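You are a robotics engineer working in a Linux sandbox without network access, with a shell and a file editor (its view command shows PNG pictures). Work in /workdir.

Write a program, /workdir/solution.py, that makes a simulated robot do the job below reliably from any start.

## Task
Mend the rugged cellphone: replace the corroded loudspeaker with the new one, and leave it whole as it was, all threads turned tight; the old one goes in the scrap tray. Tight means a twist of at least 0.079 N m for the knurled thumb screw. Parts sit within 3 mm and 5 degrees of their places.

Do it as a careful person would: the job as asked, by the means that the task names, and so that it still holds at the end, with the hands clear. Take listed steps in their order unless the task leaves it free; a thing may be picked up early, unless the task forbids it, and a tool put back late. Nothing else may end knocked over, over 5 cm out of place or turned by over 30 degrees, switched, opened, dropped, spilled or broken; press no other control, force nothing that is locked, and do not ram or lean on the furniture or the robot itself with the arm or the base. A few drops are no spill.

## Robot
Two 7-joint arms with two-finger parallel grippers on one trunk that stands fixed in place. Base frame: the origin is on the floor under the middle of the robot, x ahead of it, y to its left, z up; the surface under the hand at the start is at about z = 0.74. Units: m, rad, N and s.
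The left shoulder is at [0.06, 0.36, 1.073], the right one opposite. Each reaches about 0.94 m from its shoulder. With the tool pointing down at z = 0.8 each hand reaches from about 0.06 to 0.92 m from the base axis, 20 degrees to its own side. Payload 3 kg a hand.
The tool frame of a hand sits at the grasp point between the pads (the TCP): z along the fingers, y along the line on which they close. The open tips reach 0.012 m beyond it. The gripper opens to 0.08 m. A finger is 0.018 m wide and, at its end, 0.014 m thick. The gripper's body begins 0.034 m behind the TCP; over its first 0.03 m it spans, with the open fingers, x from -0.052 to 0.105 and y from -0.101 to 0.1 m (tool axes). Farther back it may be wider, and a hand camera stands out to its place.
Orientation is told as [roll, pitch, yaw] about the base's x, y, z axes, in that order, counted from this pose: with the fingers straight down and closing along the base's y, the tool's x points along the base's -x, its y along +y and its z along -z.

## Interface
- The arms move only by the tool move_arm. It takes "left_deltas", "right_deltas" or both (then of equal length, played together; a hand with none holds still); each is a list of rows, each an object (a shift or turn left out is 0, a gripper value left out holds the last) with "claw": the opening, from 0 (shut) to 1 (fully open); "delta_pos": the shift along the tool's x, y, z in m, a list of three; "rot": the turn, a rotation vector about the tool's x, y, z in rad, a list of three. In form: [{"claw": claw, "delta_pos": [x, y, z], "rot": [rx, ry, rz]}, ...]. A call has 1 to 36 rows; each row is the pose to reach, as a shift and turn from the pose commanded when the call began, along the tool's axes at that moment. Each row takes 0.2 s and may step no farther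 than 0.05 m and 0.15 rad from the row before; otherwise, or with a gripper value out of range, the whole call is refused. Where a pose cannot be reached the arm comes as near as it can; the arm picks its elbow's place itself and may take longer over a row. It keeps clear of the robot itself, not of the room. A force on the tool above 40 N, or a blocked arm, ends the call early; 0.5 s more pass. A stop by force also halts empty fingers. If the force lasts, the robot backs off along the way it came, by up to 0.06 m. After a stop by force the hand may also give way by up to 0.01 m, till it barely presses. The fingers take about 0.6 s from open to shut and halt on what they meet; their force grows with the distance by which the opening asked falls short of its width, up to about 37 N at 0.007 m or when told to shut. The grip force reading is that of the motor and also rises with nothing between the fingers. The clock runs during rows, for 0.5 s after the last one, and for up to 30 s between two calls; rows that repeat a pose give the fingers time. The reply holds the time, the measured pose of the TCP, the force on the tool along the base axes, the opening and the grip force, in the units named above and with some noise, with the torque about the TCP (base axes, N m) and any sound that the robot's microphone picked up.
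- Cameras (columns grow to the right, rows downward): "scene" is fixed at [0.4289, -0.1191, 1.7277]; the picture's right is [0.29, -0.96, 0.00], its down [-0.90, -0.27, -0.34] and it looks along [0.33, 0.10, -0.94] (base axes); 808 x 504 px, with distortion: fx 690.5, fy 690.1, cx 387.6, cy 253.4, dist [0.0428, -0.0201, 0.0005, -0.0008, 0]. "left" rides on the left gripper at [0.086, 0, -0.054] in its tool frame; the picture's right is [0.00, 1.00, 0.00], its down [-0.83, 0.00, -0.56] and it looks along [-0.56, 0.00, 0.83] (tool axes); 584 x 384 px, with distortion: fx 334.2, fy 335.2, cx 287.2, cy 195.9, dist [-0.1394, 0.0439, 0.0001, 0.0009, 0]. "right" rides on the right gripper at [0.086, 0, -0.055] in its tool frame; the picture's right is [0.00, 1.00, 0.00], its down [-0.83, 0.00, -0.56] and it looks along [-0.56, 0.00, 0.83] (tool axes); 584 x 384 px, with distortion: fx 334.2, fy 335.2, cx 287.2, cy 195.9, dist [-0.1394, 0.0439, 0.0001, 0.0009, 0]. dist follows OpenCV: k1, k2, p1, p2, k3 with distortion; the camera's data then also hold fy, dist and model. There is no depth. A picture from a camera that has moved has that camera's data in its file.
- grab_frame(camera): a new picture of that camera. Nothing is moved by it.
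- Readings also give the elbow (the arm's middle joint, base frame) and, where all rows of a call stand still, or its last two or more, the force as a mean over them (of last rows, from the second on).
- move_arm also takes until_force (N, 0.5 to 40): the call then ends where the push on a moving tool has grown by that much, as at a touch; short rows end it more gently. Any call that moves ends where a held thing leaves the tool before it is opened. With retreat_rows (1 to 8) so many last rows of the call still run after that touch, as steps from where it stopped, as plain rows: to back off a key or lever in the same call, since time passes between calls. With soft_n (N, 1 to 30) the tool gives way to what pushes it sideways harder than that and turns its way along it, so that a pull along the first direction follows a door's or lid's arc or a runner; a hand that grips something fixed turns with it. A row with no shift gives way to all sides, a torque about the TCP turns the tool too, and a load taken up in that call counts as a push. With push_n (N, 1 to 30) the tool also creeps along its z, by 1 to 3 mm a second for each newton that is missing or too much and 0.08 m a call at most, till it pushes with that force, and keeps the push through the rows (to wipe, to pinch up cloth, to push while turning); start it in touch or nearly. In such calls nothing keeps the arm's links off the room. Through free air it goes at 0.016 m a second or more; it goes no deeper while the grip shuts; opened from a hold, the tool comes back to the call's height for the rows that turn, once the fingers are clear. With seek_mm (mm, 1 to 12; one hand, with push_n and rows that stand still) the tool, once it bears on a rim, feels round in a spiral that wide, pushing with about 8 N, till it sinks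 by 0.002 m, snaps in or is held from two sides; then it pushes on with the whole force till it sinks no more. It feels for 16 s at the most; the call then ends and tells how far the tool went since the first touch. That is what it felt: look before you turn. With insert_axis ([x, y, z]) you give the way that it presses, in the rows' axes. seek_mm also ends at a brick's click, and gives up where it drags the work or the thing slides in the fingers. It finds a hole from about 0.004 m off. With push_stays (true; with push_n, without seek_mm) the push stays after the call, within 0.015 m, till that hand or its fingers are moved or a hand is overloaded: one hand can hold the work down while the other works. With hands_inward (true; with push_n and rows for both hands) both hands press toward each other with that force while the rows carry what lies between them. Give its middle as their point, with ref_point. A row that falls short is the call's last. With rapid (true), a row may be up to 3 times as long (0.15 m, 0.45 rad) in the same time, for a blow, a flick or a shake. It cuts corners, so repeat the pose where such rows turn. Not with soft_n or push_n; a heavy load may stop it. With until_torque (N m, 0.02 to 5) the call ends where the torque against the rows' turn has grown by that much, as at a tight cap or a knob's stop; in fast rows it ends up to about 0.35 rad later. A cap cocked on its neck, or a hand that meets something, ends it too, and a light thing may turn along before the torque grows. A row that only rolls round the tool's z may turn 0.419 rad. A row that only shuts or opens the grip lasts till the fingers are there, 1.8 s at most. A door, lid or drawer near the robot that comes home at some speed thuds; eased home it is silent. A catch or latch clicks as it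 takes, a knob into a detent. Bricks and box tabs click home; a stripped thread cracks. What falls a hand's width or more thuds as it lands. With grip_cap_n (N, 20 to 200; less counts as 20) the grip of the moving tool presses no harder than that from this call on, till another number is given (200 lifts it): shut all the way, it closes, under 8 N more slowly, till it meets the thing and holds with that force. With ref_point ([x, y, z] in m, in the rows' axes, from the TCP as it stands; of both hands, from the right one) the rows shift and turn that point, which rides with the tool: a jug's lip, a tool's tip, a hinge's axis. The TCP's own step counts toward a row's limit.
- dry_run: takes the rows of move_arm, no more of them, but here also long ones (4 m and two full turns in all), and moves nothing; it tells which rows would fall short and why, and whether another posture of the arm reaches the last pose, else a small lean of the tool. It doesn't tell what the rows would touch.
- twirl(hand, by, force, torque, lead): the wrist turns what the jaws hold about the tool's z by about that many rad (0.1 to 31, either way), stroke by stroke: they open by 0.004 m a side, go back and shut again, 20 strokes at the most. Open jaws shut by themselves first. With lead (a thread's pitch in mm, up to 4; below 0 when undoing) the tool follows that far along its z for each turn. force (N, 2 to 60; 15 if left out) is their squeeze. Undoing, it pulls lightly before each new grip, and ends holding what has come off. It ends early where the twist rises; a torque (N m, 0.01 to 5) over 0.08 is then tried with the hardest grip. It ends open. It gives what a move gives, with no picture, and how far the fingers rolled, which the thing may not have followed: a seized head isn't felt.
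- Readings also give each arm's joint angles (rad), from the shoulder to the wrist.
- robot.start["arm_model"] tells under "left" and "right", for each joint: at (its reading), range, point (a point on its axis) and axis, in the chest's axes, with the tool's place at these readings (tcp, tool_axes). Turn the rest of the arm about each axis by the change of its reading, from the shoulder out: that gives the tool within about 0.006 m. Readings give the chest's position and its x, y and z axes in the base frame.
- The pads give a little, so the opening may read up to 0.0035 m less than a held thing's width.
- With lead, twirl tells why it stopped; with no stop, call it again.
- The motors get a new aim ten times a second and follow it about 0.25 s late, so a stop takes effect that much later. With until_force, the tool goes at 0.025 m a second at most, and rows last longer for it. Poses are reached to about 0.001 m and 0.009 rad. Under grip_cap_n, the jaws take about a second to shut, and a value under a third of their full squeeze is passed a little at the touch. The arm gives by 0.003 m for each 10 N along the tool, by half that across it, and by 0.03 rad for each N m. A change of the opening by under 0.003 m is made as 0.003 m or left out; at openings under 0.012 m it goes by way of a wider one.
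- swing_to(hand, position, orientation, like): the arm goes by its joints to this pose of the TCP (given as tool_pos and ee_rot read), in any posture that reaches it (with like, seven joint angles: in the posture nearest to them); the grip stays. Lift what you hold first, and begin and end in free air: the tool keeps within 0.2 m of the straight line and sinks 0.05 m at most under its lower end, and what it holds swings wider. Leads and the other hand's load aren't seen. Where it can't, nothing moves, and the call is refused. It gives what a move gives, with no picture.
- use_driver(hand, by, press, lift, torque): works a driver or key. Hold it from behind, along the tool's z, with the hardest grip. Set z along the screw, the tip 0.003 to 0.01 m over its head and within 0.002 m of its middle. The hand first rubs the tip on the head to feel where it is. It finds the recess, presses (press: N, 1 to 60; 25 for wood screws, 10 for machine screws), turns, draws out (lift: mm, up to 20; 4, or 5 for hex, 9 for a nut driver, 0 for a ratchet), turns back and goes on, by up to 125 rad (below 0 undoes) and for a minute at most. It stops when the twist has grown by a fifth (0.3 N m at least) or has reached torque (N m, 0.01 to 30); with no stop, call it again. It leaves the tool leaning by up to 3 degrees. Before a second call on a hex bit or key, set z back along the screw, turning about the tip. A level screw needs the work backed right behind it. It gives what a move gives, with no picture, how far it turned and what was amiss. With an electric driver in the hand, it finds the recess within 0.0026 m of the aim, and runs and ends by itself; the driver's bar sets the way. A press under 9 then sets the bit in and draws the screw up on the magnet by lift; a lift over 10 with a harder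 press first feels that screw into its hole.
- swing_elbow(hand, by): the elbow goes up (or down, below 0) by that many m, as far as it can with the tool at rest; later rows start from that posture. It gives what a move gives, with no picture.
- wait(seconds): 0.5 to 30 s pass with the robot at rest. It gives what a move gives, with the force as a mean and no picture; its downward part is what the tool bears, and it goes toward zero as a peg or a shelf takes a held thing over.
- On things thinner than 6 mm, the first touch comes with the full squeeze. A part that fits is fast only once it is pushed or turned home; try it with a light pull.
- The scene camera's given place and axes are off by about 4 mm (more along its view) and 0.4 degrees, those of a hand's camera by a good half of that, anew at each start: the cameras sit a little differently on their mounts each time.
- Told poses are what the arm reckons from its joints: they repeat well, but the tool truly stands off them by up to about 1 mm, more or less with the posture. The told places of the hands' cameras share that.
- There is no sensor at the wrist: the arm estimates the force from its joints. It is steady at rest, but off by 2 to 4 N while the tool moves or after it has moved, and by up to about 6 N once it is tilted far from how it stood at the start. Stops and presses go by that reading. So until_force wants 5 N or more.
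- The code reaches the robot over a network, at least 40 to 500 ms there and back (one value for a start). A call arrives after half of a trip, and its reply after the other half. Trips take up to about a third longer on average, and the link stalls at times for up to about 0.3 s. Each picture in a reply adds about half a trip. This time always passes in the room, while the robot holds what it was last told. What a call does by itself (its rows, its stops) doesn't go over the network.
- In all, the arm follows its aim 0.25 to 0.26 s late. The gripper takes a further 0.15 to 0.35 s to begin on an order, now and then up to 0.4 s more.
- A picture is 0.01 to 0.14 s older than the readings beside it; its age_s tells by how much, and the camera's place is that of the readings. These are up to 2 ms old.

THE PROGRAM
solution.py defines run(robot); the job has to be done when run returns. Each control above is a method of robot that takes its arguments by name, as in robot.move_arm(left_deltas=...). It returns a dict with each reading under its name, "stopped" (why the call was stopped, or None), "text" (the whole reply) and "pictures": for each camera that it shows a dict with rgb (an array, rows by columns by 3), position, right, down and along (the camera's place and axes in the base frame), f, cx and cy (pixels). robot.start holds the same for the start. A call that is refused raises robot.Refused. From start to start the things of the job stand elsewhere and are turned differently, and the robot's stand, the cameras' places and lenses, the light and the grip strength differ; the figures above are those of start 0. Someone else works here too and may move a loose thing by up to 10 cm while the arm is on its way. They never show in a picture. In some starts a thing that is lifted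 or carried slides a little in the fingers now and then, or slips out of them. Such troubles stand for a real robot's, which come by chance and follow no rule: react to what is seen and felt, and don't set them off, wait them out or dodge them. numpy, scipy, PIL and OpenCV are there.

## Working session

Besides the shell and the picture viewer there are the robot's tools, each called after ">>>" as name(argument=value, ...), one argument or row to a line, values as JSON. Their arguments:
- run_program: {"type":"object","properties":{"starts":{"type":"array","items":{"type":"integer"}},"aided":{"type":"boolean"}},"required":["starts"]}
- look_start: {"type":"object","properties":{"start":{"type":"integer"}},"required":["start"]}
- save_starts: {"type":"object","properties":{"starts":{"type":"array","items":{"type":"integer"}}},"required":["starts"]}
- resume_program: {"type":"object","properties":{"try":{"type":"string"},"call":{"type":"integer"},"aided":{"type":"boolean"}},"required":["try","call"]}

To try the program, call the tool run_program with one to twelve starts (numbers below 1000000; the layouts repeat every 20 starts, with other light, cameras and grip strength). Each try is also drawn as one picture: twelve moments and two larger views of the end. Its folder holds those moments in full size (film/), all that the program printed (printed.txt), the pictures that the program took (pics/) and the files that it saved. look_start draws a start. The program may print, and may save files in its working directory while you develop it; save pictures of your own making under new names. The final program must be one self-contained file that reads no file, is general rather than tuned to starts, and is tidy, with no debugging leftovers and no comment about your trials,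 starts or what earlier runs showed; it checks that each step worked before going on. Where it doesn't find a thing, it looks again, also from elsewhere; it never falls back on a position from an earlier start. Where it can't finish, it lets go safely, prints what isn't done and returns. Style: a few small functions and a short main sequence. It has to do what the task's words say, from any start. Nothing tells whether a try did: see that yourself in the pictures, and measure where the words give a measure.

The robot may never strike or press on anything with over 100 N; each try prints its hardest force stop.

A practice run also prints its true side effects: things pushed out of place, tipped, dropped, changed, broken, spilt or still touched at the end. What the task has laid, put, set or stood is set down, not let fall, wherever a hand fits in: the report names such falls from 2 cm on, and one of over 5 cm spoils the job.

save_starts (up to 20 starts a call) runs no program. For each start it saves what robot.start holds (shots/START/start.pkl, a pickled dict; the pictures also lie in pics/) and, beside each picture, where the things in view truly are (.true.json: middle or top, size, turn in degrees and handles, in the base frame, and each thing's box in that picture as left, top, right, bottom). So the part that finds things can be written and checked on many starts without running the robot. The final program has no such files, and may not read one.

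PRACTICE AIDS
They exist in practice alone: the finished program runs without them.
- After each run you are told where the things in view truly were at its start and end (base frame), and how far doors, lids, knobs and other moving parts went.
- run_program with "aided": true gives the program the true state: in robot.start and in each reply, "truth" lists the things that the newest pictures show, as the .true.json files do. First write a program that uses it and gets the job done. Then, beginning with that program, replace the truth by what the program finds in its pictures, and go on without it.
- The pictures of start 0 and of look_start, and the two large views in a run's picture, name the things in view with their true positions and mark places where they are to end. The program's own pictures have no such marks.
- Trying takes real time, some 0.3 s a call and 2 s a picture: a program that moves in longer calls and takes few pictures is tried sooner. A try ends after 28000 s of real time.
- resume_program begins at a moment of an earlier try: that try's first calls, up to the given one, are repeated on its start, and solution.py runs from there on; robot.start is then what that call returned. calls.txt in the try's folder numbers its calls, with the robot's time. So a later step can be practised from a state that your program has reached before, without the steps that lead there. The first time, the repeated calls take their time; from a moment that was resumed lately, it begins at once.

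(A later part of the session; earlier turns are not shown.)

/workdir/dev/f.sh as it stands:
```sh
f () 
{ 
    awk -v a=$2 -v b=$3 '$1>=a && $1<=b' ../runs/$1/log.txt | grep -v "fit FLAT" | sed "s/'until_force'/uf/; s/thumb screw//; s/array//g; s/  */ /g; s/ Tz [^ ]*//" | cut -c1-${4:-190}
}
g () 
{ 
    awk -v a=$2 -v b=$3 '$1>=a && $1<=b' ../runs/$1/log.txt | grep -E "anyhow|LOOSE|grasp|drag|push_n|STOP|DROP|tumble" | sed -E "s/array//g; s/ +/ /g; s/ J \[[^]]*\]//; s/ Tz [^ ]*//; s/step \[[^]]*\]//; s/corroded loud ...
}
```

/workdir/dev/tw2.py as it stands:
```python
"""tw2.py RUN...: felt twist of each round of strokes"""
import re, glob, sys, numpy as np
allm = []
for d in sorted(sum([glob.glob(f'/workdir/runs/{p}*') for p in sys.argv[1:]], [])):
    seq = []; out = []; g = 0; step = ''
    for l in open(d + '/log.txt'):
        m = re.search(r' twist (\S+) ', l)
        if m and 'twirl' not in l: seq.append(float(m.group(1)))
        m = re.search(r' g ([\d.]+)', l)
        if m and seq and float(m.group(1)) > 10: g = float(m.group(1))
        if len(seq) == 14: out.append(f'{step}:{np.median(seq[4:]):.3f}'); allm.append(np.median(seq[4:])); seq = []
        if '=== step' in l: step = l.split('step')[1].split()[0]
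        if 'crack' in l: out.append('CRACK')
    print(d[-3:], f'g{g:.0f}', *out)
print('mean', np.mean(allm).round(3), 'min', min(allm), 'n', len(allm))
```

>>> run_program(
  starts=[144,145,146,147,148,149,150,151,152,153,154,155],
)

```text
start 144: the program ran to its end; ended at 1604 s after 510 calls; force stops 0; side effects: none; picture: runs/056_start144/film.png
truly, at the start (base frame, m): new loudspeaker middle [0.694, -0.059, 0.755], turned -105.0 degrees; yellow rear shell middle [0.608, 0.11, 0.771], turned -90.0 degrees; knurled thumb screw middle [0.608, 0.165, 0.782], turned -90.0 degrees; knurled thumb screw middle [0.608, 0.055, 0.782], turned -90.0 degrees; scrap tray top [0.538, -0.13, 0.744], turned -90.0 degrees; scrap tray middle [0.538, -0.13, 0.751], turned -90.0 degrees; rugged cellphone middle [0.608, 0.11, 0.766], turned -90.0 degrees; spare part rest middle [0.694, -0.059, 0.746], turned -105.0 degrees; screw stand middle [0.688, 0.31, 0.746], turned -90.0 degrees
truly, at the end (base frame, m): yellow rear shell middle [0.608, 0.11, 0.771], turned -90.0 degrees; knurled thumb screw middle [0.608, 0.165, 0.782], turned 22.0 degrees; knurled thumb screw middle [0.608, 0.055, 0.782], turned -177.0 degrees; corroded loudspeaker middle [0.538, -0.13, 0.747], turned 180.0 degrees; scrap tray top [0.538, -0.13, 0.744], turned -90.0 degrees; screw stand middle [0.688, 0.31, 0.746], turned -90.0 degrees; scrap tray middle [0.538, -0.13, 0.751], turned -90.0 degrees; module board middle [0.603, -0.675, 0.746], turned -90.0 degrees; rugged cellphone middle [0.608, 0.11, 0.766], turned -90.0 degrees
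calls 510 looks 116 t 1603.5

start 145: the program ran to its end; ended at 1702 s after 532 calls; force stops 0; side effects: none; picture: runs/056_start145/film.png
truly, at the start (base frame, m): new loudspeaker middle [0.628, -0.073, 0.755], turned -86.0 degrees; yellow rear shell middle [0.658, 0.06, 0.771], turned -90.0 degrees; knurled thumb screw middle [0.658, 0.115, 0.782], turned -90.0 degrees; knurled thumb screw middle [0.658, 0.005, 0.782], turned -90.0 degrees; scrap tray top [0.588, -0.18, 0.744], turned -90.0 degrees; screw stand middle [0.738, 0.26, 0.746], turned -90.0 degrees; rugged cellphone middle [0.658, 0.06, 0.766], turned -90.0 degrees; scrap tray middle [0.588, -0.18, 0.751], turned -90.0 degrees; spare part rest middle [0.628, -0.073, 0.746], turned -86.0 degrees
truly, at the end (base frame, m): yellow rear shell middle [0.658, 0.06, 0.771], turned -90.0 degrees; knurled thumb screw middle [0.658, 0.115, 0.782], turned 18.0 degrees; knurled thumb screw middle [0.658, 0.005, 0.782], turned -164.0 degrees; corroded loudspeaker middle [0.588, -0.181, 0.747], turned 180.0 degrees; scrap tray top [0.588, -0.18, 0.744], turned -90.0 degrees; scrap tray middle [0.588, -0.18, 0.751], turned -90.0 degrees; screw stand middle [0.737, 0.261, 0.746], turned -90.0 degrees
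calls 532 looks 122 t 1702.1

start 146: the program ran to its end; ended at 1543 s after 511 calls; force stops 0; side effects: none; picture: runs/056_start146/film.png
truly, at the start (base frame, m): new loudspeaker middle [0.666, -0.048, 0.755], turned -55.0 degrees; yellow rear shell middle [0.608, 0.11, 0.771], turned -90.0 degrees; knurled thumb screw middle [0.608, 0.165, 0.782], turned -90.0 degrees; knurled thumb screw middle [0.608, 0.055, 0.782], turned -90.0 degrees; scrap tray top [0.538, -0.037, 0.744], turned 11.0 degrees; spare part rest middle [0.666, -0.048, 0.746], turned -55.0 degrees; scrap tray middle [0.538, -0.037, 0.751], turned 11.0 degrees; rugged cellphone middle [0.608, 0.11, 0.766], turned -90.0 degrees; screw stand middle [0.688, 0.31, 0.746], turned -90.0 degrees; leaflet middle [0.882, 0.107, 0.873], turned -94.0 degrees
truly, at the end (base frame, m): yellow rear shell middle [0.608, 0.11, 0.771], turned -90.0 degrees; knurled thumb screw middle [0.608, 0.165, 0.782], turned -165.0 degrees; knurled thumb screw middle [0.608, 0.055, 0.782], turned -169.0 degrees; corroded loudspeaker middle [0.539, -0.037, 0.747], turned -79.0 degrees; scrap tray top [0.538, -0.037, 0.744], turned 11.0 degrees; screw stand middle [0.688, 0.309, 0.746], turned -90.0 degrees; module board middle [0.603, -0.675, 0.746], turned -90.0 degrees; rugged cellphone middle [0.608, 0.11, 0.766], turned -90.0 degrees
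calls 511 looks 116 t 1543.0

start 147: the program ran to its end; ended at 1666 s after 519 calls; force stops 0; side effects: none; picture: runs/056_start147/film.png
truly, at the start (base frame, m): new loudspeaker middle [0.518, -0.182, 0.755], turned -75.0 degrees; yellow rear shell middle [0.558, 0.11, 0.771], turned -90.0 degrees; knurled thumb screw middle [0.558, 0.165, 0.782], turned -90.0 degrees; knurled thumb screw middle [0.558, 0.055, 0.782], turned -90.0 degrees; scrap tray top [0.513, -0.048, 0.744], turned -167.0 degrees; screw stand middle [0.638, 0.31, 0.746], turned -90.0 degrees; spare part rest middle [0.518, -0.182, 0.746], turned -75.0 degrees; scrap tray middle [0.513, -0.048, 0.751], turned -167.0 degrees; rugged cellphone middle [0.558, 0.11, 0.766], turned -90.0 degrees; leaflet middle [0.852, 0.097, 0.873], turned -105.0 degrees
truly, at the end (base frame, m): yellow rear shell middle [0.558, 0.11, 0.771], turned -90.0 degrees; knurled thumb screw middle [0.558, 0.165, 0.782], turned -4.0 degrees; knurled thumb screw middle [0.558, 0.055, 0.782], turned 160.0 degrees; corroded loudspeaker middle [0.513, -0.047, 0.747], turned -76.0 degrees; scrap tray top [0.513, -0.048, 0.744], turned -167.0 degrees; screw stand middle [0.638, 0.311, 0.746], turned -90.0 degrees; spare part rest middle [0.518, -0.182, 0.746], turned -75.0 degrees; module board middle [0.553, -0.675, 0.746], turned -90.0 degrees; rugged cellphone middle [0.558, 0.11, 0.766], turned -90.0 degrees; scrap tray middle [0.513, -0.048, 0.751], turned -167.0 degrees
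calls 519 looks 116 t 1665.8

start 148: the program ran to its end; ended at 1677 s after 526 calls; force stops 0; side effects: none; picture: runs/056_start148/film.png
truly, at the start (base frame, m): new loudspeaker middle [0.635, -0.104, 0.755], turned -95.0 degrees; yellow rear shell middle [0.608, 0.06, 0.771], turned -90.0 degrees; knurled thumb screw middle [0.608, 0.115, 0.782], turned -90.0 degrees; knurled thumb screw middle [0.608, 0.005, 0.782], turned -90.0 degrees; scrap tray top [0.538, -0.18, 0.744], turned -90.0 degrees; scrap tray middle [0.538, -0.18, 0.751], turned -90.0 degrees; spare part rest middle [0.635, -0.104, 0.746], turned -95.0 degrees; rugged cellphone middle [0.608, 0.06, 0.766], turned -90.0 degrees; screw stand middle [0.688, 0.26, 0.746], turned -90.0 degrees; leaflet middle [0.904, 0.094, 0.873], turned -93.0 degrees
truly, at the end (base frame, m): yellow rear shell middle [0.608, 0.06, 0.771], turned -90.0 degrees; knurled thumb screw middle [0.608, 0.115, 0.782], turned -173.0 degrees; knurled thumb screw middle [0.608, 0.005, 0.782], turned 171.0 degrees; corroded loudspeaker middle [0.538, -0.181, 0.747], turned 180.0 degrees; scrap tray top [0.538, -0.18, 0.744], turned -90.0 degrees; scrap tray middle [0.538, -0.18, 0.751], turned -90.0 degrees; screw stand middle [0.688, 0.26, 0.746], turned -90.0 degrees; spare part rest middle [0.635, -0.104, 0.746], turned -95.0 degrees; clamp rest middle [0.603, 0.72, 0.746], turned -90.0 degrees; module board middle [0.603, -0.725, 0.746], turned -90.0 degrees; rugged cellphone middle [0.608, 0.06, 0.766], turned -90.0 degrees
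calls 526 looks 121 t 1677.2

start 149: the program ran to its end; ended at 1575 s after 513 calls; force stops 0; side effects: none; picture: runs/056_start149/film.png
truly, at the start (base frame, m): new loudspeaker middle [0.7, -0.186, 0.755], turned -89.0 degrees; yellow rear shell middle [0.608, 0.06, 0.771], turned -90.0 degrees; knurled thumb screw middle [0.608, 0.115, 0.782], turned -90.0 degrees; knurled thumb screw middle [0.608, 0.005, 0.782], turned -90.0 degrees; scrap tray top [0.578, -0.123, 0.744], turned -97.0 degrees; scrap tray middle [0.578, -0.123, 0.751], turned -97.0 degrees; screw stand middle [0.688, 0.26, 0.746], turned -90.0 degrees; rugged cellphone middle [0.608, 0.06, 0.766], turned -90.0 degrees; spare part rest middle [0.7, -0.186, 0.746], turned -89.0 degrees; leaflet middle [0.883, 0.137, 0.873], turned -85.0 degrees
truly, at the end (base frame, m): yellow rear shell middle [0.608, 0.06, 0.771], turned -91.0 degrees; knurled thumb screw middle [0.608, 0.115, 0.782], turned -159.0 degrees; knurled thumb screw middle [0.608, 0.005, 0.782], turned -175.0 degrees; corroded loudspeaker middle [0.578, -0.123, 0.747], turned -7.0 degrees; scrap tray top [0.578, -0.123, 0.744], turned -97.0 degrees; screw stand middle [0.688, 0.261, 0.746], turned -90.0 degrees; scrap tray middle [0.578, -0.123, 0.751], turned -97.0 degrees; spare part rest middle [0.7, -0.186, 0.746], turned -89.0 degrees; clamp rest middle [0.603, 0.72, 0.746], turned -90.0 degrees; module board middle [0.603, -0.725, 0.746], turned -90.0 degrees; rugged cellphone middle [0.608, 0.06, 0.766], turned -90.0 degrees
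calls 513 looks 116 t 1574.9

start 150: the program ran to its end; ended at 1700 s after 516 calls; force stops 0; side effects: none; picture: runs/056_start150/film.png
truly, at the start (base frame, m): new loudspeaker middle [0.752, -0.025, 0.755], turned -57.0 degrees; yellow rear shell middle [0.608, 0.11, 0.771], turned -90.0 degrees; knurled thumb screw middle [0.608, 0.165, 0.782], turned -90.0 degrees; knurled thumb screw middle [0.608, 0.055, 0.782], turned -90.0 degrees; scrap tray top [0.538, -0.13, 0.744], turned -90.0 degrees; scrap tray middle [0.538, -0.13, 0.751], turned -90.0 degrees; spare part rest middle [0.752, -0.025, 0.746], turned -57.0 degrees; rugged cellphone middle [0.608, 0.11, 0.766], turned -90.0 degrees; screw stand middle [0.688, 0.31, 0.746], turned -90.0 degrees
truly, at the end (base frame, m): yellow rear shell middle [0.608, 0.11, 0.771], turned -90.0 degrees; knurled thumb screw middle [0.608, 0.165, 0.782], turned 175.0 degrees; knurled thumb screw middle [0.608, 0.055, 0.782], turned 159.0 degrees; corroded loudspeaker middle [0.538, -0.13, 0.747], turned 0.0 degrees; scrap tray top [0.538, -0.13, 0.744], turned -90.0 degrees; screw stand middle [0.688, 0.311, 0.746], turned -90.0 degrees; scrap tray middle [0.538, -0.13, 0.751], turned -90.0 degrees; module board middle [0.603, -0.675, 0.746], turned -90.0 degrees; rugged cellphone middle [0.608, 0.11, 0.766], turned -90.0 degrees
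calls 516 looks 116 t 1699.6

start 151: the program ran to its end; ended at 1698 s after 548 calls; force stops 0; side effects: none; picture: runs/056_start151/film.png
truly, at the start (base frame, m): new loudspeaker middle [0.847, -0.166, 0.755], turned -124.0 degrees; yellow rear shell middle [0.758, 0.06, 0.771], turned -90.0 degrees; knurled thumb screw middle [0.758, 0.115, 0.782], turned -90.0 degrees; knurled thumb screw middle [0.758, 0.005, 0.782], turned -90.0 degrees; scrap tray top [0.688, -0.18, 0.744], turned -90.0 degrees; scrap tray middle [0.688, -0.18, 0.751], turned -90.0 degrees; spare part rest middle [0.847, -0.166, 0.746], turned -124.0 degrees; rugged cellphone middle [0.758, 0.06, 0.766], turned -90.0 degrees; screw stand middle [0.838, 0.26, 0.746], turned -90.0 degrees
truly, at the end (base frame, m): yellow rear shell middle [0.758, 0.06, 0.771], turned -90.0 degrees; knurled thumb screw middle [0.758, 0.115, 0.782], turned 162.0 degrees; knurled thumb screw middle [0.758, 0.005, 0.782], turned 164.0 degrees; corroded loudspeaker middle [0.688, -0.18, 0.747], turned -180.0 degrees; scrap tray top [0.688, -0.18, 0.744], turned -90.0 degrees; scrap tray middle [0.688, -0.18, 0.751], turned -90.0 degrees
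calls 548 looks 128 t 1697.7

start 152: the program ran to its end; ended at 2317 s after 844 calls; force stops 0; side effects: none; picture: runs/056_start152/film.png
truly, at the start (base frame, m): new loudspeaker middle [0.694, -0.214, 0.755], turned -61.0 degrees; yellow rear shell middle [0.658, 0.06, 0.771], turned -90.0 degrees; knurled thumb screw middle [0.658, 0.115, 0.782], turned -90.0 degrees; knurled thumb screw middle [0.658, 0.005, 0.782], turned -90.0 degrees; scrap tray top [0.588, -0.18, 0.744], turned -90.0 degrees; rugged cellphone middle [0.658, 0.06, 0.766], turned -90.0 degrees; screw stand middle [0.738, 0.26, 0.746], turned -90.0 degrees; scrap tray middle [0.588, -0.18, 0.751], turned -90.0 degrees; spare part rest middle [0.694, -0.214, 0.746], turned -61.0 degrees
truly, at the end (base frame, m): yellow rear shell middle [0.658, 0.06, 0.771], turned -90.0 degrees; knurled thumb screw middle [0.658, 0.115, 0.782], turned -156.0 degrees; knurled thumb screw middle [0.635, -0.049, 0.746], turned -68.0 degrees; corroded loudspeaker middle [0.543, -0.17, 0.747], turned -8.0 degrees; scrap tray top [0.571, -0.174, 0.744], turned -97.0 degrees; scrap tray middle [0.571, -0.174, 0.751], turned -97.0 degrees; spare part rest middle [0.694, -0.214, 0.746], turned -61.0 degrees; screw stand middle [0.737, 0.26, 0.746], turned -91.0 degrees
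Stopped, as the lower thumb screw cannot be gripped. Not done: turn the lower thumb screw tight
calls 844 looks 206 t 2316.8

start 153: the program ran to its end; ended at 1531 s after 519 calls; force stops 0; side effects: none; picture: runs/056_start153/film.png
truly, at the start (base frame, m): new loudspeaker middle [0.692, -0.131, 0.755], turned -94.0 degrees; yellow rear shell middle [0.608, 0.11, 0.771], turned -90.0 degrees; knurled thumb screw middle [0.608, 0.165, 0.782], turned -90.0 degrees; knurled thumb screw middle [0.608, 0.055, 0.782], turned -90.0 degrees; scrap tray top [0.561, -0.072, 0.744], turned -133.0 degrees; scrap tray middle [0.561, -0.072, 0.751], turned -133.0 degrees; screw stand middle [0.688, 0.31, 0.746], turned -90.0 degrees; rugged cellphone middle [0.608, 0.11, 0.766], turned -90.0 degrees; spare part rest middle [0.692, -0.131, 0.746], turned -94.0 degrees; leaflet middle [0.893, 0.043, 0.873], turned -79.0 degrees
truly, at the end (base frame, m): yellow rear shell middle [0.608, 0.11, 0.771], turned -90.0 degrees; knurled thumb screw middle [0.608, 0.165, 0.782], turned -173.0 degrees; knurled thumb screw middle [0.608, 0.055, 0.782], turned -157.0 degrees; corroded loudspeaker middle [0.562, -0.073, 0.747], turned -43.0 degrees; scrap tray top [0.561, -0.072, 0.744], turned -133.0 degrees; screw stand middle [0.688, 0.31, 0.746], turned -90.0 degrees; module board middle [0.603, -0.675, 0.746], turned -90.0 degrees; rugged cellphone middle [0.608, 0.11, 0.766], turned -90.0 degrees; scrap tray middle [0.561, -0.072, 0.751], turned -133.0 degrees; spare part rest middle [0.692, -0.131, 0.746], turned -94.0 degrees
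calls 519 looks 116 t 1530.7

start 154: the program ran to its end; ended at 1614 s after 519 calls; force stops 0; side effects: none; picture: runs/056_start154/film.png
truly, at the start (base frame, m): new loudspeaker middle [0.753, -0.029, 0.755], turned -109.0 degrees; yellow rear shell middle [0.608, 0.06, 0.771], turned -90.0 degrees; knurled thumb screw middle [0.608, 0.115, 0.782], turned -90.0 degrees; knurled thumb screw middle [0.608, 0.005, 0.782], turned -90.0 degrees; scrap tray top [0.56, -0.104, 0.744], turned -170.0 degrees; scrap tray middle [0.56, -0.104, 0.751], turned -170.0 degrees; screw stand middle [0.688, 0.26, 0.746], turned -90.0 degrees; rugged cellphone middle [0.608, 0.06, 0.766], turned -90.0 degrees; spare part rest middle [0.753, -0.029, 0.746], turned -109.0 degrees; leaflet middle [0.934, 0.002, 0.873], turned -84.0 degrees
truly, at the end (base frame, m): yellow rear shell middle [0.608, 0.06, 0.771], turned -90.0 degrees; knurled thumb screw middle [0.608, 0.115, 0.782], turned -154.0 degrees; knurled thumb screw middle [0.608, 0.005, 0.782], turned -178.0 degrees; corroded loudspeaker middle [0.56, -0.104, 0.747], turned -80.0 degrees; scrap tray top [0.56, -0.104, 0.744], turned -170.0 degrees; screw stand middle [0.688, 0.259, 0.746], turned -90.0 degrees; scrap tray middle [0.56, -0.104, 0.751], turned -170.0 degrees; clamp rest middle [0.603, 0.72, 0.746], turned -90.0 degrees; module board middle [0.603, -0.725, 0.746], turned -90.0 degrees; rugged cellphone middle [0.608, 0.06, 0.766], turned -90.0 degrees
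calls 519 looks 116 t 1613.8

start 155: the program ran to its end; ended at 1672 s after 526 calls; force stops 0; side effects: none; picture: runs/056_start155/film.png
truly, at the start (base frame, m): new loudspeaker middle [0.72, 0.048, 0.755], turned -85.0 degrees; yellow rear shell middle [0.658, 0.21, 0.771], turned -90.0 degrees; knurled thumb screw middle [0.658, 0.265, 0.782], turned -90.0 degrees; knurled thumb screw middle [0.658, 0.155, 0.782], turned -90.0 degrees; scrap tray top [0.613, 0.042, 0.744], turned -98.0 degrees; scrap tray middle [0.613, 0.042, 0.751], turned -98.0 degrees; spare part rest middle [0.72, 0.048, 0.746], turned -85.0 degrees; rugged cellphone middle [0.658, 0.21, 0.766], turned -90.0 degrees; screw stand middle [0.738, 0.41, 0.746], turned -90.0 degrees
truly, at the end (base frame, m): yellow rear shell middle [0.658, 0.211, 0.771], turned -90.0 degrees; knurled thumb screw middle [0.658, 0.265, 0.782], turned 166.0 degrees; knurled thumb screw middle [0.658, 0.155, 0.782], turned 168.0 degrees; corroded loudspeaker middle [0.613, 0.042, 0.747], turned -8.0 degrees; scrap tray top [0.613, 0.042, 0.744], turned -98.0 degrees; rugged cellphone middle [0.658, 0.21, 0.766], turned -90.0 degrees; module board middle [0.653, -0.575, 0.746], turned -90.0 degrees; screw stand middle [0.738, 0.41, 0.746], turned -91.0 degrees
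calls 526 looks 121 t 1672.0
```

```bash
cd /workdir/dev; python3 tw2.py 056; python3 sm.py 056 | sed -E 's/( t[0-9-]+)+/ T/g; s/ HELD@[^ ]*//g' | cut -c1-700; . ./f.sh; n=$(grep "=== step 12" ../runs/056_start152/log.txt | awk '{print $1}'); g 056_start152 $n $((n+190)) 190
```

```text
144 g38 11:0.110 12:0.105
145 g31 11:0.115 12:0.090
146 g35 11:0.130 12:0.120
147 g40 11:0.130 12:0.125
148 g42 11:0.125 12:0.140
149 g39 11:0.100 12:0.090
150 g45 11:0.135 12:0.140
151 g37 11:0.125 12:0.135
152 g34 11:0.090
153 g38 11:0.095 12:0.110
154 g41 11:0.105 12:0.100
155 g44 11:0.110 12:0.110
mean 0.115 min 0.09 n 23
056_start144 g39 |0 |1 ok2.2 |2 ok2.9 |3 ok0.4 |4 ok-0.0 |5 ok0.3 |6 ok-0.3 low@219:loudspeaker=0.46 |7 ok0.4 |8 ok0.2 |9 ok-0.5 |10 ok0.5 |11 ok0.3x2 T |12 ok0.1x2 T
056_start145 g32 |0 |1 ok-0.2 |2 ok0.2 |3 ok0.1 |4 ok-0.2 |5 ok0.2 |6 ok-0.1 |7 ok1.2 |8 seek[-1.6,1.0,-4.3] ok-0.5 |9 low@278:frame=0.71 any ok-0.2 |10 ok0.1 |11 ok0.2x2 T |12 ok0.1x2 T
056_start146 g36 |0 |1 ok3.0 |2 ok0.4 |3 ok-0.0 |4 ok-0.8 |5 ok0.2 |6 ok0.1 low@221:loudspeaker=0.49 |7 ok0.4 |8 ok-0.3 |9 ok-0.7 |10 ok0.2 |11 ok-0.4x2 T |12 ok-0.2x2 T
056_start147 g41 |0 |1 ok0.6 |2 ok1.7x2 |3 ok0.3 |4 ok-0.6 |5 ok-0.1 |6 ok-1.0 low@226:loudspeaker=0.51 |7 ok0.7 |8 ok-0.2 |9 ok-0.4 |10 ok0.2 |11 ok0.2x2 T |12 ok0.1x2 T
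056_start148 g43 |0 |1 ok1.4 |2 ok1.2 |3 ok0.1 |4 ok-0.4 |5 ok0.5 |6 ok0.0 low@217:loudspeaker=0.51 |7 ok0.4 |8 ok-0.1 |9 ok-0.7 |10 ok-0.0 ok-0.0 |11 ok0.2x2 T |12 ok0.1x2 T
056_start149 g41 |0 |1 ok2.7 |2 ok2.6x2 |3 ok0.1 |4 ok-0.7 |5 ok0.9 |6 ok-0.3 low@217:loudspeaker=0.53 |7 ok0.7 |8 ok-0.1 |9 ok-0.6 |10 seek[-0.5,-0.2,-0.3] ok-0.2 |11 ok0.0x2 T |12 ok-0.1x2 T
056_start150 g46 |0 |1 ok2.1 low@83:screw=0.77 |2 ok1.7 |3 ok0.4 |4 ok-0.0 |5 ok0.5 |6 ok0.3 low@220:loudspeaker=0.49 |7 seek[0.2,1.0,0.0] ok-0.2 |8 ok0.0 |9 ok-0.4 |10 ok0.2 |11 ok0.1x2 T |12 ok0.2x2 T
056_start151 g38 |0 |1 ok0.0 |2 ok2.9 |3 ok0.2 |4 ok-0.2 |5 ok0.9 |6 ok0.6 |7 ok1.1 seek[-1.2,0.4,-1.8] ok0.3 |8 SLIP@281 any ok0.0 |9 ok-0.2 |10 ok0.4 |11 ok0.3x2 T |12 ok-0.9x2 T
056_start152 g35 |0 |1 ok2.9 |2 ok-0.4 |3 ok0.3 |4 ok-0.6 |5 ok0.6 |6 ok-0.2 low@217:loudspeaker=0.53 |7 ok0.1 |8 ok-0.2 |9 ok-0.3 |10 ok0.2 |11 SLIP@336 any ok0.7x2 T |12 SLIP@450 any any SLIP@474 any any NOGRIP@501 any tumble@520 any tumble@539 any tumble@557 any FAIL@578:0.9 FAIL@624:3.9x10 ok-1.3x6 any any NOGRIP@678 any NOGRIP@688 drag@694 any NOGRIP@704 any NOGRIP@714 drag@720 any NOGRIP@730 any NOGRIP@740 drag@746 any NOGRIP@756 any any NOGRIP@772 drag@778 any NOGRIP@788 any NOGRIP@798 drag@804 any any any NOGRIP@826 any NOGRIP@836 drag@842
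     Stopped, as the lower thumb screw cannot be gripped. Not done: turn the lower thumb screw tight
056_start153 g39 |0 |1 ok2.4x2 |2 ok2.6 |3 ok0.1 |4 ok-0.8 |5 ok0.3 |6 ok-0.1 low@222:loudspeaker=0.47 |7 seek[-1.2,-0.4,0.2] ok0.5 |8 ok0.1 |9 ok-0.3 |10 ok0.1 |11 ok0.5x2 T |12 ok-0.0x2 T
056_start154 g42 |0 |1 ok-0.0 |2 ok2.3x2 |3 ok0.4 |4 ok-0.3 |5 ok0.8 |6 ok-0.1 low@216:loudspeaker=0.49 |7 ok0.7 |8 ok0.1 |9 ok-0.2 |10 ok0.2 |11 ok0.5x2 T |12 ok0.0x4 T
056_start155 g45 |0 |1 ok2.1 |2 ok-0.4 |3 ok0.2 |4 ok-1.1 |5 ok0.0 |6 ok-0.1 |7 ok0.2 |8 seek[-0.8,0.1,-0.6] ok-0.7 |9 NOGRIP@286 any ok-0.4 |10 ok0.3 |11 ok-0.2x2 T |12 ok0.1x2 T
 437 1318.7 fit LOOSE upper thumb screw [111, 112] [659.2 113.7 789.4 1.5 -1.0 0.2] 0.9  true None
 441 1324.9 fit LOOSE rear shell [113, 114] [658.1 59.4 781.3 -90.3 0.0 -0.2] 0.83  true None
 445 1331.3 fit LOOSE screw stand [115, 116] [737.6 259.9 741.8 -0.2 0.2 0.4] 0.92  true None
 448 1339.8 grasp ok lower thumb screw [737.3 235.0 766.0 -0.4 0.0 0.0] true None
 450 1344.7 move_ l 16 [680.0 208.5 810.9 -0.1 -0.1 0.3] F [ 1.2 0.2 -2.6] w 0.0 g 24.2 STOP ['stopped in row 9 (left hand): the held thing left the tool; the commanded pose is now the measu
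 459 1356.1 anyhow lower thumb screw [117, 118, 119] [(1.29, ([685.6, 234.3, 747.4, 111.2, 90.0, 0.0]))] true None
 465 1372.9 anyhow lower thumb screw [120, 121, 122] [(1.26, ([685.1, 234.4, 747.7, 111.8, 90.0, 0.0]))] true None
 471 1396.1 grasp ok lower thumb screw [686.6 230.6 751.7 111.8 0.0 0.0] true None
 474 1410.3 move_ l 24 [ 585.9 267.5 827.4 -100.5 -32.8 0.2] F [ 1.4 1.1 -2.1] w 0.0 g 26.6 STOP ['stopped in row 23 (left hand): the held thing left the tool; the commanded pose is now the 
 485 1428.0 anyhow lower thumb screw [124, 125, 126] [(1.36, ([587.6, 272.7, 739.6, -28.1, 180.0, 0.0]))] true None
 493 1446.7 anyhow lower thumb screw [127, 128, 129] [(1.36, ([587.9, 272.8, 739.1, -16.1, 180.0, 0.0]))] true None
 501 1473.4 grasp NOGRIP lower thumb screw [587.9 272.8 747.1 -16.1 0.0 0.0] true None
 509 1483.4 anyhow lower thumb screw [131, 132, 133] [(1.33, ([ 531.2, 331.1, 739.7, -131.1, -180.0, -0.0]))] true None
 513 1504.3 grasp ok lower thumb screw [531.2 331.1 747.7 48.9 0.0 0.0] true None
 520 1528.0 tumbled lower thumb screw [531.2 331.1 739.7 48.9 180.0 0.0] -> [555.9 380.8 750.0 -87.6 180.0 0.0]
 528 1540.0 anyhow lower thumb screw [134, 135, 136] [(1.34, ([556.1, 381.0, 740.2, -25.4, 180.0, 0.0]))] true None
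 532 1559.2 grasp ok lower thumb screw [559.0 379.5 746.5 -25.4 55.0 0.0] true None
 537 1578.3 move_ l 12 {uf: 6} [556.4 396.4 755.3 -87.6 -35.3 0.0] F [ 1.7 1.0 -1.3] w 0.0143 g 33.8 STOP 
 539 1582.4 tumbled lower thumb screw [556.1 381.0 740.2 -25.4 180.0 0.0] -> [555.9 380.8 750.0 -87.6 90.0 0.0]
 547 1594.7 anyhow lower thumb screw [137, 138, 139] [(1.26, ([556.2, 380.2, 747.3, -86.8, 90.0, -0.0]))] true None
 550 1614.1 move_ l 2 {uf: 8} [556.4 381.8 756.9 -86.4 55.1 0.2] F [ 1.3 -2.3 -2.7] w 0.0297 g 0.1 STOP 
 551 1615.4 grasp ok lower thumb screw [556.2 381.0 749.6 -86.8 55.0 0.0] true None
 555 1629.9 move_ l 11 {uf: 6} [555.6 385.9 758.0 -87.6 22.8 -0.2] F [ 2.4 -1.7 -2.5] w 0.0147 g 34.3 STOP 
 557 1633.9 tumbled lower thumb screw [556.2 380.2 747.3 -86.8 90.0 -0.0] -> [555.9 380.8 750.0 -87.6 57.3 0.0]
 566 1647.8 anyhow lower thumb screw [140, 141, 142] [(1.12, ([ 554.8, 381.9, 749.6, -118.4, 57.3, 0.0]))] true None
 569 1668.0 move_ l 2 {uf: 8} [ 554.9 382.2 756.7 -118.5 55.0 -0.1] F [ 1.3 -2.0 -0.6] w 0.0297 g 0.0 STOP 
 570 1669.4 grasp ok lower thumb screw [ 554.9 382.0 749.7 -118.4 55.0 0.0] true None
 578 1691.3 move_ l 10 {uf: 6} [651.9 8.2 799.7 0.0 -2.2 -0.2] F [-0.2 0.0 -1.7] w 0.0152 g 33.9 STOP 
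 583 1700.7 fit LOOSE rear shell [144, 145] [658.1 59.4 781.5 -90.1 0.1 -0.1] 0.92  true None
 588 1716.2 move_ l 10 {uf: 6} [652.1 7.7 800.0 -0.3 -2.4 0.2] F [ 0.4 -1.0 -2.6] w 0.0152 g 34.0 STOP 
 592 1721.0 move_ l 10 {uf: 6} [652.1 4.4 800.1 -0.3 -2.4 0.2] F [ 0.8 -0.7 -2.1] w 0.0152 g 34.5 STOP 
 596 1725.8 move_ l 10 {uf: 6} [650.5 3.8 800.0 -0.3 -2.4 0.2] F [ 0.4 -0.6 -1.8] w 0.0152 g 33.8 STOP 
 600 1730.8 move_ l 10 {uf: 6} [652.9 3.8 799.9 -0.3 -2.4 0.2] F [ 1.0 -0.2 -2.1] w 0.015 g 34.6 STOP 
 604 1735.7 move_ l 10 {uf: 6} [651.1 5.2 800.2 -0.3 -2.4 0.2] F [ 1.9 -0.2 -1.7] w 0.015 g 34.0 STOP 
 608 1740.5 move_ l 10 {uf: 6} [651.3 3.0 800.1 -0.3 -2.4 0.2] F [ 1.8 0.2 -2.0] w 0.015 g 34.3 STOP 
 612 1745.4 move_ l 10 {uf: 6} [651.9 2.9 799.9 -0.3 -2.4 0.2] F [ 1.7 0.2 -1.9] w 0.015 g 34.1 STOP 
 616 1750.5 move_ l 10 {uf: 6} [651.2 4.9 799.9 -0.3 -2.4 0.2] F [ 1.2 -0.3 -1.3] w 0.015 g 33.7 STOP 
 620 1755.5 move_ l 10 {uf: 6} [653.2 3.7 799.8 -0.3 -2.4 0.2] F [ 1.1 0.5 -1.3] w 0.015 g 33.6 STOP 
 624 1760.4 move_ l 10 {uf: 6} [648.7 3.7 799.8 -0.3 -2.4 0.2] F [ 0.3 0.2 -1.4] w 0.015 g 33.5 STOP 
```

```bash
cd /workdir/dev; . ./f.sh; f 056_start152 566 700 175 | awk 'NR<22 || NR>60'; python3 lk.py 056_start152 143 146 147 148 149 150 151 152
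```

```text
 566 1647.8 anyhow lower [140, 141, 142] [(1.12, ([ 554.8, 381.9, 749.6, -118.4, 57.3, 0.0])), (1.1, ([556.8, 381.1, 750.6, -83.3, 57.3, 0.0]))] true None
 567 1660.7 move_ l 16 [ 549.7 372.8 807.6 -118.6 55.0 -0.1] J [ 54 32 -43 -81 -25] F [ 2.1 -2.2 -1.0] w 0.0297 g 0.1 
 568 1666.5 move_ l 25 {uf: 8} [ 554.6 381.2 759.8 -118.6 55.0 -0.2] J [ 50 42 -40 -83 -19] F [ 0.8 -2.2 -1.0] w 0.0297 g 0.0 
 569 1668.0 move_ l 2 {uf: 8} [ 554.9 382.2 756.7 -118.5 55.0 -0.1] J [ 50 42 -40 -83 -18] F [ 1.3 -2.0 -0.6] w 0.0297 g 0.0 STOP 
 570 1669.4 move_ l 1 [ 554.9 382.2 756.7 -118.5 55.0 -0.1] J [ 50 42 -40 -83 -18] F [ 1.3 -1.9 -0.6] w 0.0155 g 34.6 
 570 1669.4 grasp ok lower [ 554.9 382.0 749.7 -118.4 55.0 0.0] true None
 571 1672.3 move_ l 10 {uf: 20} [ 554.3 381.8 811.5 -118.5 55.0 -0.1] J [ 52 32 -43 -82 -25] F [ 2.4 -1.2 -0.4] w 0.0155 g 34.2 
 572 1673.8 swing l 0 {'by': 0.2} [ 554.3 382.2 811.5 -118.5 55.0 -0.1] J [ 35 26 -25 -88 -24] F [ 2.3 -1.4 -1.4] w 0.0155 g 33.9 ['left hand out of reach, approached as far a
 573 1679.5 move_ l 25 [626.8 215.6 810.8 -16.5 7.8 0.1] J [20 32 -6 4 -5] F [-0.1 0.5 -2.5] w 0.0155 g 34.1 
 574 1681.5 move_ l 6 [638.5 189.3 811.6 -0.2 -0.1 -0.1] J [25 32 -8 8 11] F [ 0.6 -1.2 -2.3] w 0.0155 g 34.4 
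 575 1681.5 fit HELD [143] [644.5 189.3 807.8 -0.2 2.2 -0.1] 0.0 step [-0.0 0.0 0.0 0.0 0.0 -0.0] true None
 575 1681.5 insert grip [ 6.0 0.0 -3.8 -0.0 2.3 0.0] goal [657.9 4.2 795.2 -0.3 -0.0 -0.0]
 576 1687.3 move_ l 23 [652.3 8.8 811.2 0.0 -2.3 -0.1] J [37 43 -7 6 28] F [-0.2 0.6 -2.3] w 0.0152 g 33.8 
 577 1689.1 move_ l 5 {uf: 6} [652.2 8.1 803.2 0.0 -2.3 -0.2] J [37 44 -7 6 28] F [ 0.0 -0.5 -2.0] w 0.0152 g 34.1 
 578 1691.3 move_ l 10 {uf: 6} [651.9 8.2 799.7 0.0 -2.2 -0.2] J [37 45 -6 6 28] F [-0.2 0.0 -1.7] w 0.0152 g 33.9 STOP 
 578 1691.3 put done False dz 0.9 taps 1 true None
 579 1692.7 move_ l 3 {uf: 20} [652.0 8.2 811.6 0.0 -2.2 -0.1] J [37 43 -7 6 28] F [ 0.1 0.3 -2.3] w 0.0152 g 33.2 
 580 1697.9 move_ l 22 [618.5 59.5 846.6 -89.9 0.1 0.1] J [ 17 33 12 -10 -55] F [ 1.6 -0.5 -1.8] w 0.0152 g 34.4 
 582 1700.7 move_ l 8 [657.9 59.5 826.4 -89.9 0.1 0.1] J [ 17 40 11 -11 -57] F [ 0.4 -0.9 -2.3] w 0.0152 g 33.9 
 583 1700.7 fit LOOSE rear shell [144, 145] [658.1 59.4 781.5 -90.1 0.1 -0.1] 0.92 step [-0.0 0.1 -0.1 -0.1 0.1 0.0] true None
 584 1706.5 move_ l 22 [638.1 189.1 811.7 0.0 0.3 -0.1] J [23 32 -6 7 12] F [ 0.5 -0.3 -2.4] w 0.0152 g 33.6 
 623 1758.5 move_ l 2 {uf: 6} [648.8 3.6 800.7 -0.3 -2.4 0.2] J [37 45 -6 5 29] F [ 0.1 -0.3 -1.9] w 0.015 g 33.8 
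 624 1760.4 move_ l 10 {uf: 6} [648.7 3.7 799.8 -0.3 -2.4 0.2] J [37 45 -6 5 29] F [ 0.3 0.2 -1.4] w 0.015 g 33.5 STOP 
 624 1760.4 put done False dz 3.9 taps 10 true None
 625 1761.8 move_ l 3 {uf: 20} [648.6 3.9 811.4 -0.3 -2.4 0.2] J [37 43 -6 5 29] F [ 0.9 0.0 -2.8] w 0.015 g 33.7 
 626 1766.9 move_ l 22 [617.1 59.2 845.8 -90.4 0.1 -0.1] J [ 17 33 12 -10 -55] F [ 0.8 0.6 -2.1] w 0.015 g 34.4 
 628 1769.8 move_ l 8 [658.2 59.7 826.5 -90.3 0.0 0.3] J [ 16 40 11 -11 -57] F [ 0.0 0.8 -2.8] w 0.015 g 34.1 
 629 1769.8 fit LOOSE rear shell [147, 148] [658.5 59.5 781.7 -90.1 0.1 -0.2] 0.93 step [-0.0 -0.0 0.0 -0.2 0.1 0.0] true None
 630 1775.3 move_ l 22 [637.8 188.8 812.0 -0.1 0.2 0.1] J [23 32 -6 6 12] F [ 0.7 -1.3 -1.7] w 0.015 g 34.0 
 631 1775.3 fit HELD [149] [648.8 190.4 810.5 -0.1 2.5 0.1] 0.8 step [ 5.0 1.6 0.2 0.0 -0.0 0.0] true None
 631 1775.3 insert grip [11.0 1.6 -1.4 -0.0 2.3 0.0] goal [658.6 3.9 795.2 -0.0 -0.0 -0.0]
 632 1781.1 move_ l 23 [647.3 6.1 811.7 0.1 -2.5 0.0] J [37 43 -6 5 29] F [ 0.6 -0.4 -3.6] w 0.015 g 34.3 
 633 1783.1 move_ l 6 {uf: 6} [648.1 6.0 801.4 0.1 -2.5 0.0] J [37 44 -6 5 29] F [ 0.9 0.1 -3.5] w 0.015 g 33.6 
 634 1785.1 move_ l 10 {uf: 6} [648.0 6.1 799.7 0.1 -2.4 0.0] J [37 44 -6 5 29] F [ 0.7 0.1 -3.1] w 0.015 g 33.9 STOP 
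 635 1786.0 move_ l 1 [647.5 6.5 803.5 0.1 -2.4 0.0] J [37 44 -6 5 29] F [ 1.0 0.4 -3.5] w 0.015 g 33.5 
 636 1787.0 move_ l 1 [647.1 2.2 803.7 0.1 -2.5 0.0] J [37 44 -6 5 29] F [ 0.8 0.6 -3.3] w 0.015 g 34.2 
 637 1788.1 move_ l 2 {uf: 6} [647.1 2.0 801.3 0.1 -2.4 0.0] J [37 44 -6 5 29] F [ 1.2 0.6 -2.8] w 0.015 g 33.9 
 638 1790.1 move_ l 10 {uf: 6} [647.1 2.3 799.5 0.1 -2.4 0.0] J [37 45 -6 5 29] F [ 1.1 0.6 -2.3] w 0.015 g 34.2 STOP 
 639 1791.0 move_ l 1 [647.1 2.3 803.9 0.1 -2.5 0.0] J [37 44 -6 5 29] F [ 0.8 0.0 -3.3] w 0.015 g 33.8 
 640 1792.0 move_ l 1 [646.0 2.5 803.9 0.1 -2.5 0.0] J [37 44 -6 5 29] F [ 1.0 -0.3 -2.8] w 0.015 g 34.3 
 641 1793.1 move_ l 2 {uf: 6} [646.0 2.3 801.3 0.1 -2.4 0.0] J [37 44 -6 5 29] F [ 0.8 -0.5 -2.6] w 0.015 g 33.6 
 642 1794.9 move_ l 10 {uf: 6} [646.1 2.3 799.5 0.1 -2.4 0.0] J [37 44 -6 5 29] F [ 0.6 -0.1 -1.9] w 0.015 g 34.0 STOP 
 643 1795.9 move_ l 1 [646.1 2.5 803.8 0.1 -2.4 0.0] J [37 44 -6 5 29] F [ 0.0 0.6 -2.9] w 0.015 g 34.0 
 644 1796.8 move_ l 1 [648.3 2.1 803.8 0.1 -2.4 0.0] J [37 44 -6 5 29] F [-0.2 0.7 -2.3] w 0.015 g 34.2 
 645 1798.0 move_ l 2 {uf: 6} [648.3 1.9 801.3 0.1 -2.4 0.0] J [37 45 -6 5 29] F [ 0.4 0.4 -2.1] w 0.015 g 33.9 
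 646 1800.0 move_ l 10 {uf: 6} [648.4 1.9 799.3 0.1 -2.4 0.0] J [37 45 -6 5 29] F [ 0.4 0.0 -1.9] w 0.0147 g 34.0 STOP 
 647 1801.0 move_ l 1 [648.0 2.4 804.2 0.1 -2.5 0.0] J [37 44 -6 5 29] F [ 0.0 0.2 -3.2] w 0.0147 g 33.9 
 648 1802.0 move_ l 1 [647.3 3.2 804.1 0.1 -2.5 0.0] J [37 44 -6 5 29] F [-0.1 0.3 -2.9] w 0.0147 g 33.7 
 649 1803.1 move_ l 2 {uf: 6} [646.8 3.5 801.3 0.1 -2.4 0.0] J [37 44 -6 5 29] F [ 0.1 0.6 -2.6] w 0.0147 g 34.0 
 650 1805.1 move_ l 10 {uf: 6} [646.7 3.4 799.2 0.1 -2.4 0.0] J [37 44 -6 5 29] F [-0.2 0.3 -2.8] w 0.0147 g 33.9 STOP 
 651 1806.1 move_ l 1 [647.0 3.7 804.1 0.1 -2.5 0.0] J [37 44 -6 4 29] F [ 0.1 1.1 -3.2] w 0.0147 g 34.2 
 652 1807.0 move_ l 1 [646.7 1.2 804.0 0.1 -2.5 0.0] J [37 44 -6 4 30] F [ 0.2 1.2 -3.4] w 0.0147 g 33.9 
 653 1808.2 move_ l 2 {uf: 6} [646.5 1.3 801.1 0.1 -2.4 0.0] J [37 44 -6 4 30] F [ 0.5 0.0 -2.2] w 0.0147 g 33.6 
 654 1811.1 move_ l 10 {uf: 6} [646.8 -0.0 794.9 0.1 -2.4 0.0] J [37 45 -6 5 30] F [ 0.4 -0.2 -1.9] w 0.0145 g 34.1 STOP 
 654 1811.1 put done True dz -1.3 taps 6 true None
 655 1812.5 move_ l 1 [647.1 1.0 794.9 0.1 -2.4 0.0] J [37 45 -6 5 29] F [ 0.4 -0.6 -2.2] w 0.0305 g 0.2 
 656 1813.9 move_ l 3 {uf: 20} [646.3 1.3 807.1 0.1 -2.5 0.0] J [37 44 -6 4 30] F [ 1.0 -1.0 -3.2] w 0.0305 g 0.1 
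 657 1815.4 move_ l 4 [657.8 -35.8 859.9 0.1 -0.2 -0.1] J [37 44 -5 5 31] F [ 0.4 0.4 -2.0] w 0.0795 g 0.0 
 659 1818.1 move_ l 7 [638.5 -9.8 869.7 34.4 0.2 0.1] J [ 42 38 -11 10 61] F [ 0.7 -0.8 -2.0] w 0.0795 g 0.0 
 661 1820.9 move_ l 8 [634.2 3.6 870.1 0.0 0.1 0.2] J [36 36 -5 4 30] F [ 0.5 -1.0 -3.3] w 0.0795 g 0.1 
 663 1823.7 move_ l 8 [638.8 17.5 869.7 -34.2 0.1 -0.1] J [30 35 1 -1 -3] F [ 0.1 -0.2 -1.2] w 0.0795 g 0.1 
 664 1823.7 anyhow lower [151, 152, 153] [(1.23, ([652.5, -40.5, 739.7, -57.1, 180.0, 0.0])), (1.22, ([ 652.3, -40.5, 740.0, -152.9, -180.0, -0.0]))] true None
 665 1835.6 move_ l 12 [632.8 -54.5 870.6 34.3 -0.1 -0.2] J [ 44 41 -10 8 65] F [ 1.9 -0.6 -1.6] w 0.0795 g 0.1 
 667 1838.1 move_ l 7 [628.6 -40.2 870.2 -0.1 -0.3 -0.1] J [39 39 -5 4 33] F [ 1.8 -1.4 -3.0] w 0.0795 g 0.0 
 669 1840.7 move_ l 7 [632.1 -27.1 869.8 -34.3 0.2 0.1] J [33 38 1 -1 0] F [ 1.5 -1.0 -1.8] w 0.0795 g 0.1 
 670 1840.7 anyhow lower [154, 155, 156] [(1.23, ([652.7, -40.4, 739.6, -19.1, 180.0, 0.0])), (1.23, ([ 652.7, -40.4, 739.7, -111.4, -180.0, 0.0]))] true None
 671 1852.1 move_ l 8 [ 508.5 -39.9 1069.9 0.1 0.1 -0.1] J [42 9 -1 0 42] F [ 0.3 -0.7 -2.1] w 0.0795 g 0.1 
 673 1854.9 move_ l 8 [ 313.8 -40.1 1145.3 0.1 0.1 -0.2] J [ 48 -16 8 3 56] F [ 0.1 -0.5 -2.7] w 0.0795 g 0.1 
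 675 1858.8 move_ l 13 [653.0 -39.7 808.0 -19.0 0.0 0.1] J [34 49 -1 1 15] F [ 0.7 -0.8 -2.2] w 0.0305 g 0.1 
 676 1864.0 move_ l 25 {uf: 8} [653.3 -40.1 771.3 -19.0 0.0 0.1] J [34 53 -1 0 15] F [ 0.9 -0.9 -2.8] w 0.0305 g 0.1 STOP 
 677 1864.9 move_ l 1 [653.3 -40.1 771.3 -19.0 0.0 0.1] J [34 53 -1 1 15] F [ 0.7 -0.8 -2.6] w 0.0305 g 0.1 
 678 1867.1 move_ l 7 {uf: 20} [653.0 -39.9 807.0 -19.0 0.0 0.1] J [34 49 -1 0 15] F [ 1.4 -0.2 -3.3] w 0.0305 g 0.1 
 678 1867.1 grasp NOGRIP lower [652.7 -40.4 747.6 -19.1 0.0 0.0] true None
 679 1869.9 move_ l 10 [633.1 -53.9 870.0 34.5 -0.2 -0.1] J [ 44 42 -10 9 66] F [ 1.1 0.2 -2.1] w 0.08 g 0.1 
 681 1872.7 move_ l 8 [628.8 -40.3 870.0 0.0 0.0 0.3] J [39 39 -4 3 33] F [ 0.8 -0.3 -3.0] w 0.08 g 0.1 
 683 1875.4 move_ l 8 [633.6 -26.9 869.2 -34.6 -0.1 0.0] J [32 39 3 -2 1] F [ 0.7 0.4 -2.6] w 0.08 g 0.1 
 684 1875.4 anyhow lower [159, 160, 161] [(1.23, ([652.4, -40.3, 739.9, -19.3, 180.0, 0.0])), (1.23, ([ 652.6, -40.3, 739.7, -60.9, -180.0, 0.0]))] true None
 685 1885.1 move_ l 4 [651.8 -40.0 807.8 -19.4 0.2 0.1] J [34 49 0 0 15] F [ 1.2 -0.2 -1.8] w 0.023 g 0.0 
 686 1890.9 move_ l 25 {uf: 8} [652.2 -40.7 764.2 -19.3 0.1 0.3] J [34 54 0 0 15] F [ 0.2 -1.5 -2.2] w 0.023 g 0.0 STOP 
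 687 1891.9 move_ l 1 [652.6 -40.3 764.4 -19.3 -0.1 -0.3] J [34 54 0 0 14] F [ 0.2 -1.7 -2.3] w 0.023 g 0.1 
 688 1894.4 move_ l 8 {uf: 20} [652.4 -40.2 807.5 -19.3 -0.1 -0.3] J [34 49 0 0 14] F [ 1.0 -0.2 -3.7] w 0.023 g 0.0 
 688 1894.4 grasp NOGRIP lower [652.4 -40.3 747.9 -19.3 0.0 0.0] true None
 689 1897.0 move_ l 8 [556.3 -39.6 989.7 0.3 0.0 -0.2] J [41 20 -2 1 38] F [ 1.1 -0.6 -3.0] w 0.0795 g 0.0 
 691 1900.0 move_ l 9 [652.3 -40.8 807.3 0.2 0.1 -0.1] J [36 49 -2 2 33] F [ 1.2 0.2 -1.5] w 0.0 g 26.8 
 692 1905.2 move_ l 25 {uf: 6} [652.8 -40.8 770.4 0.2 0.1 -0.1] J [36 53 -2 2 33] F [ 1.6 0.3 -2.7] w 0.0 g 26.9 STOP 
 693 1906.6 move_ l 36 {'push_n': 7, uf: 12} [652.6 -41.2 770.3 0.2 -0.1 -0.2] J [36 53 -2 2 33] F [ 0.9 0.4 -2.3] w 0.0 g 27.2 STOP 
 694 1908.8 move_ l 7 {uf: 20} [652.5 -40.9 806.8 0.3 -0.1 -0.2] J [36 49 -2 2 33] F [ 1.1 0.4 -4.0] w 0.0 g 26.6 
 694 1908.8 drag [652.4 -40.3 739.9 -19.3 180.0 0.0] [652.5 -40.9 739.9 -19.3 180.0 0.0] true None
 695 1911.0 move_ l 7 [632.9 -54.2 870.1 34.3 -0.1 0.0] J [43 41 -9 7 66] F [ 0.4 -0.6 -2.3] w 0.08 g 0.0 
 697 1913.6 move_ l 7 [628.3 -41.4 869.8 0.0 0.3 0.1] J [37 39 -2 2 34] F [ 1.4 0.5 -2.5] w 0.08 g 0.1 
 699 1916.4 move_ l 8 [632.7 -27.1 869.6 -34.4 -0.3 -0.2] J [30 38 4 -3 1] F [ 1.3 -0.4 -2.7] w 0.08 g 0.0 
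 700 1916.4 anyhow lower [163, 164, 165] [(1.23, ([ 652.4, -40.4, 739.9, -116.7, -180.0, 0.0])), (1.23, ([ 652.3, -40.4, 740.0, -39.5, -180.0, 0.0]))] true None
```

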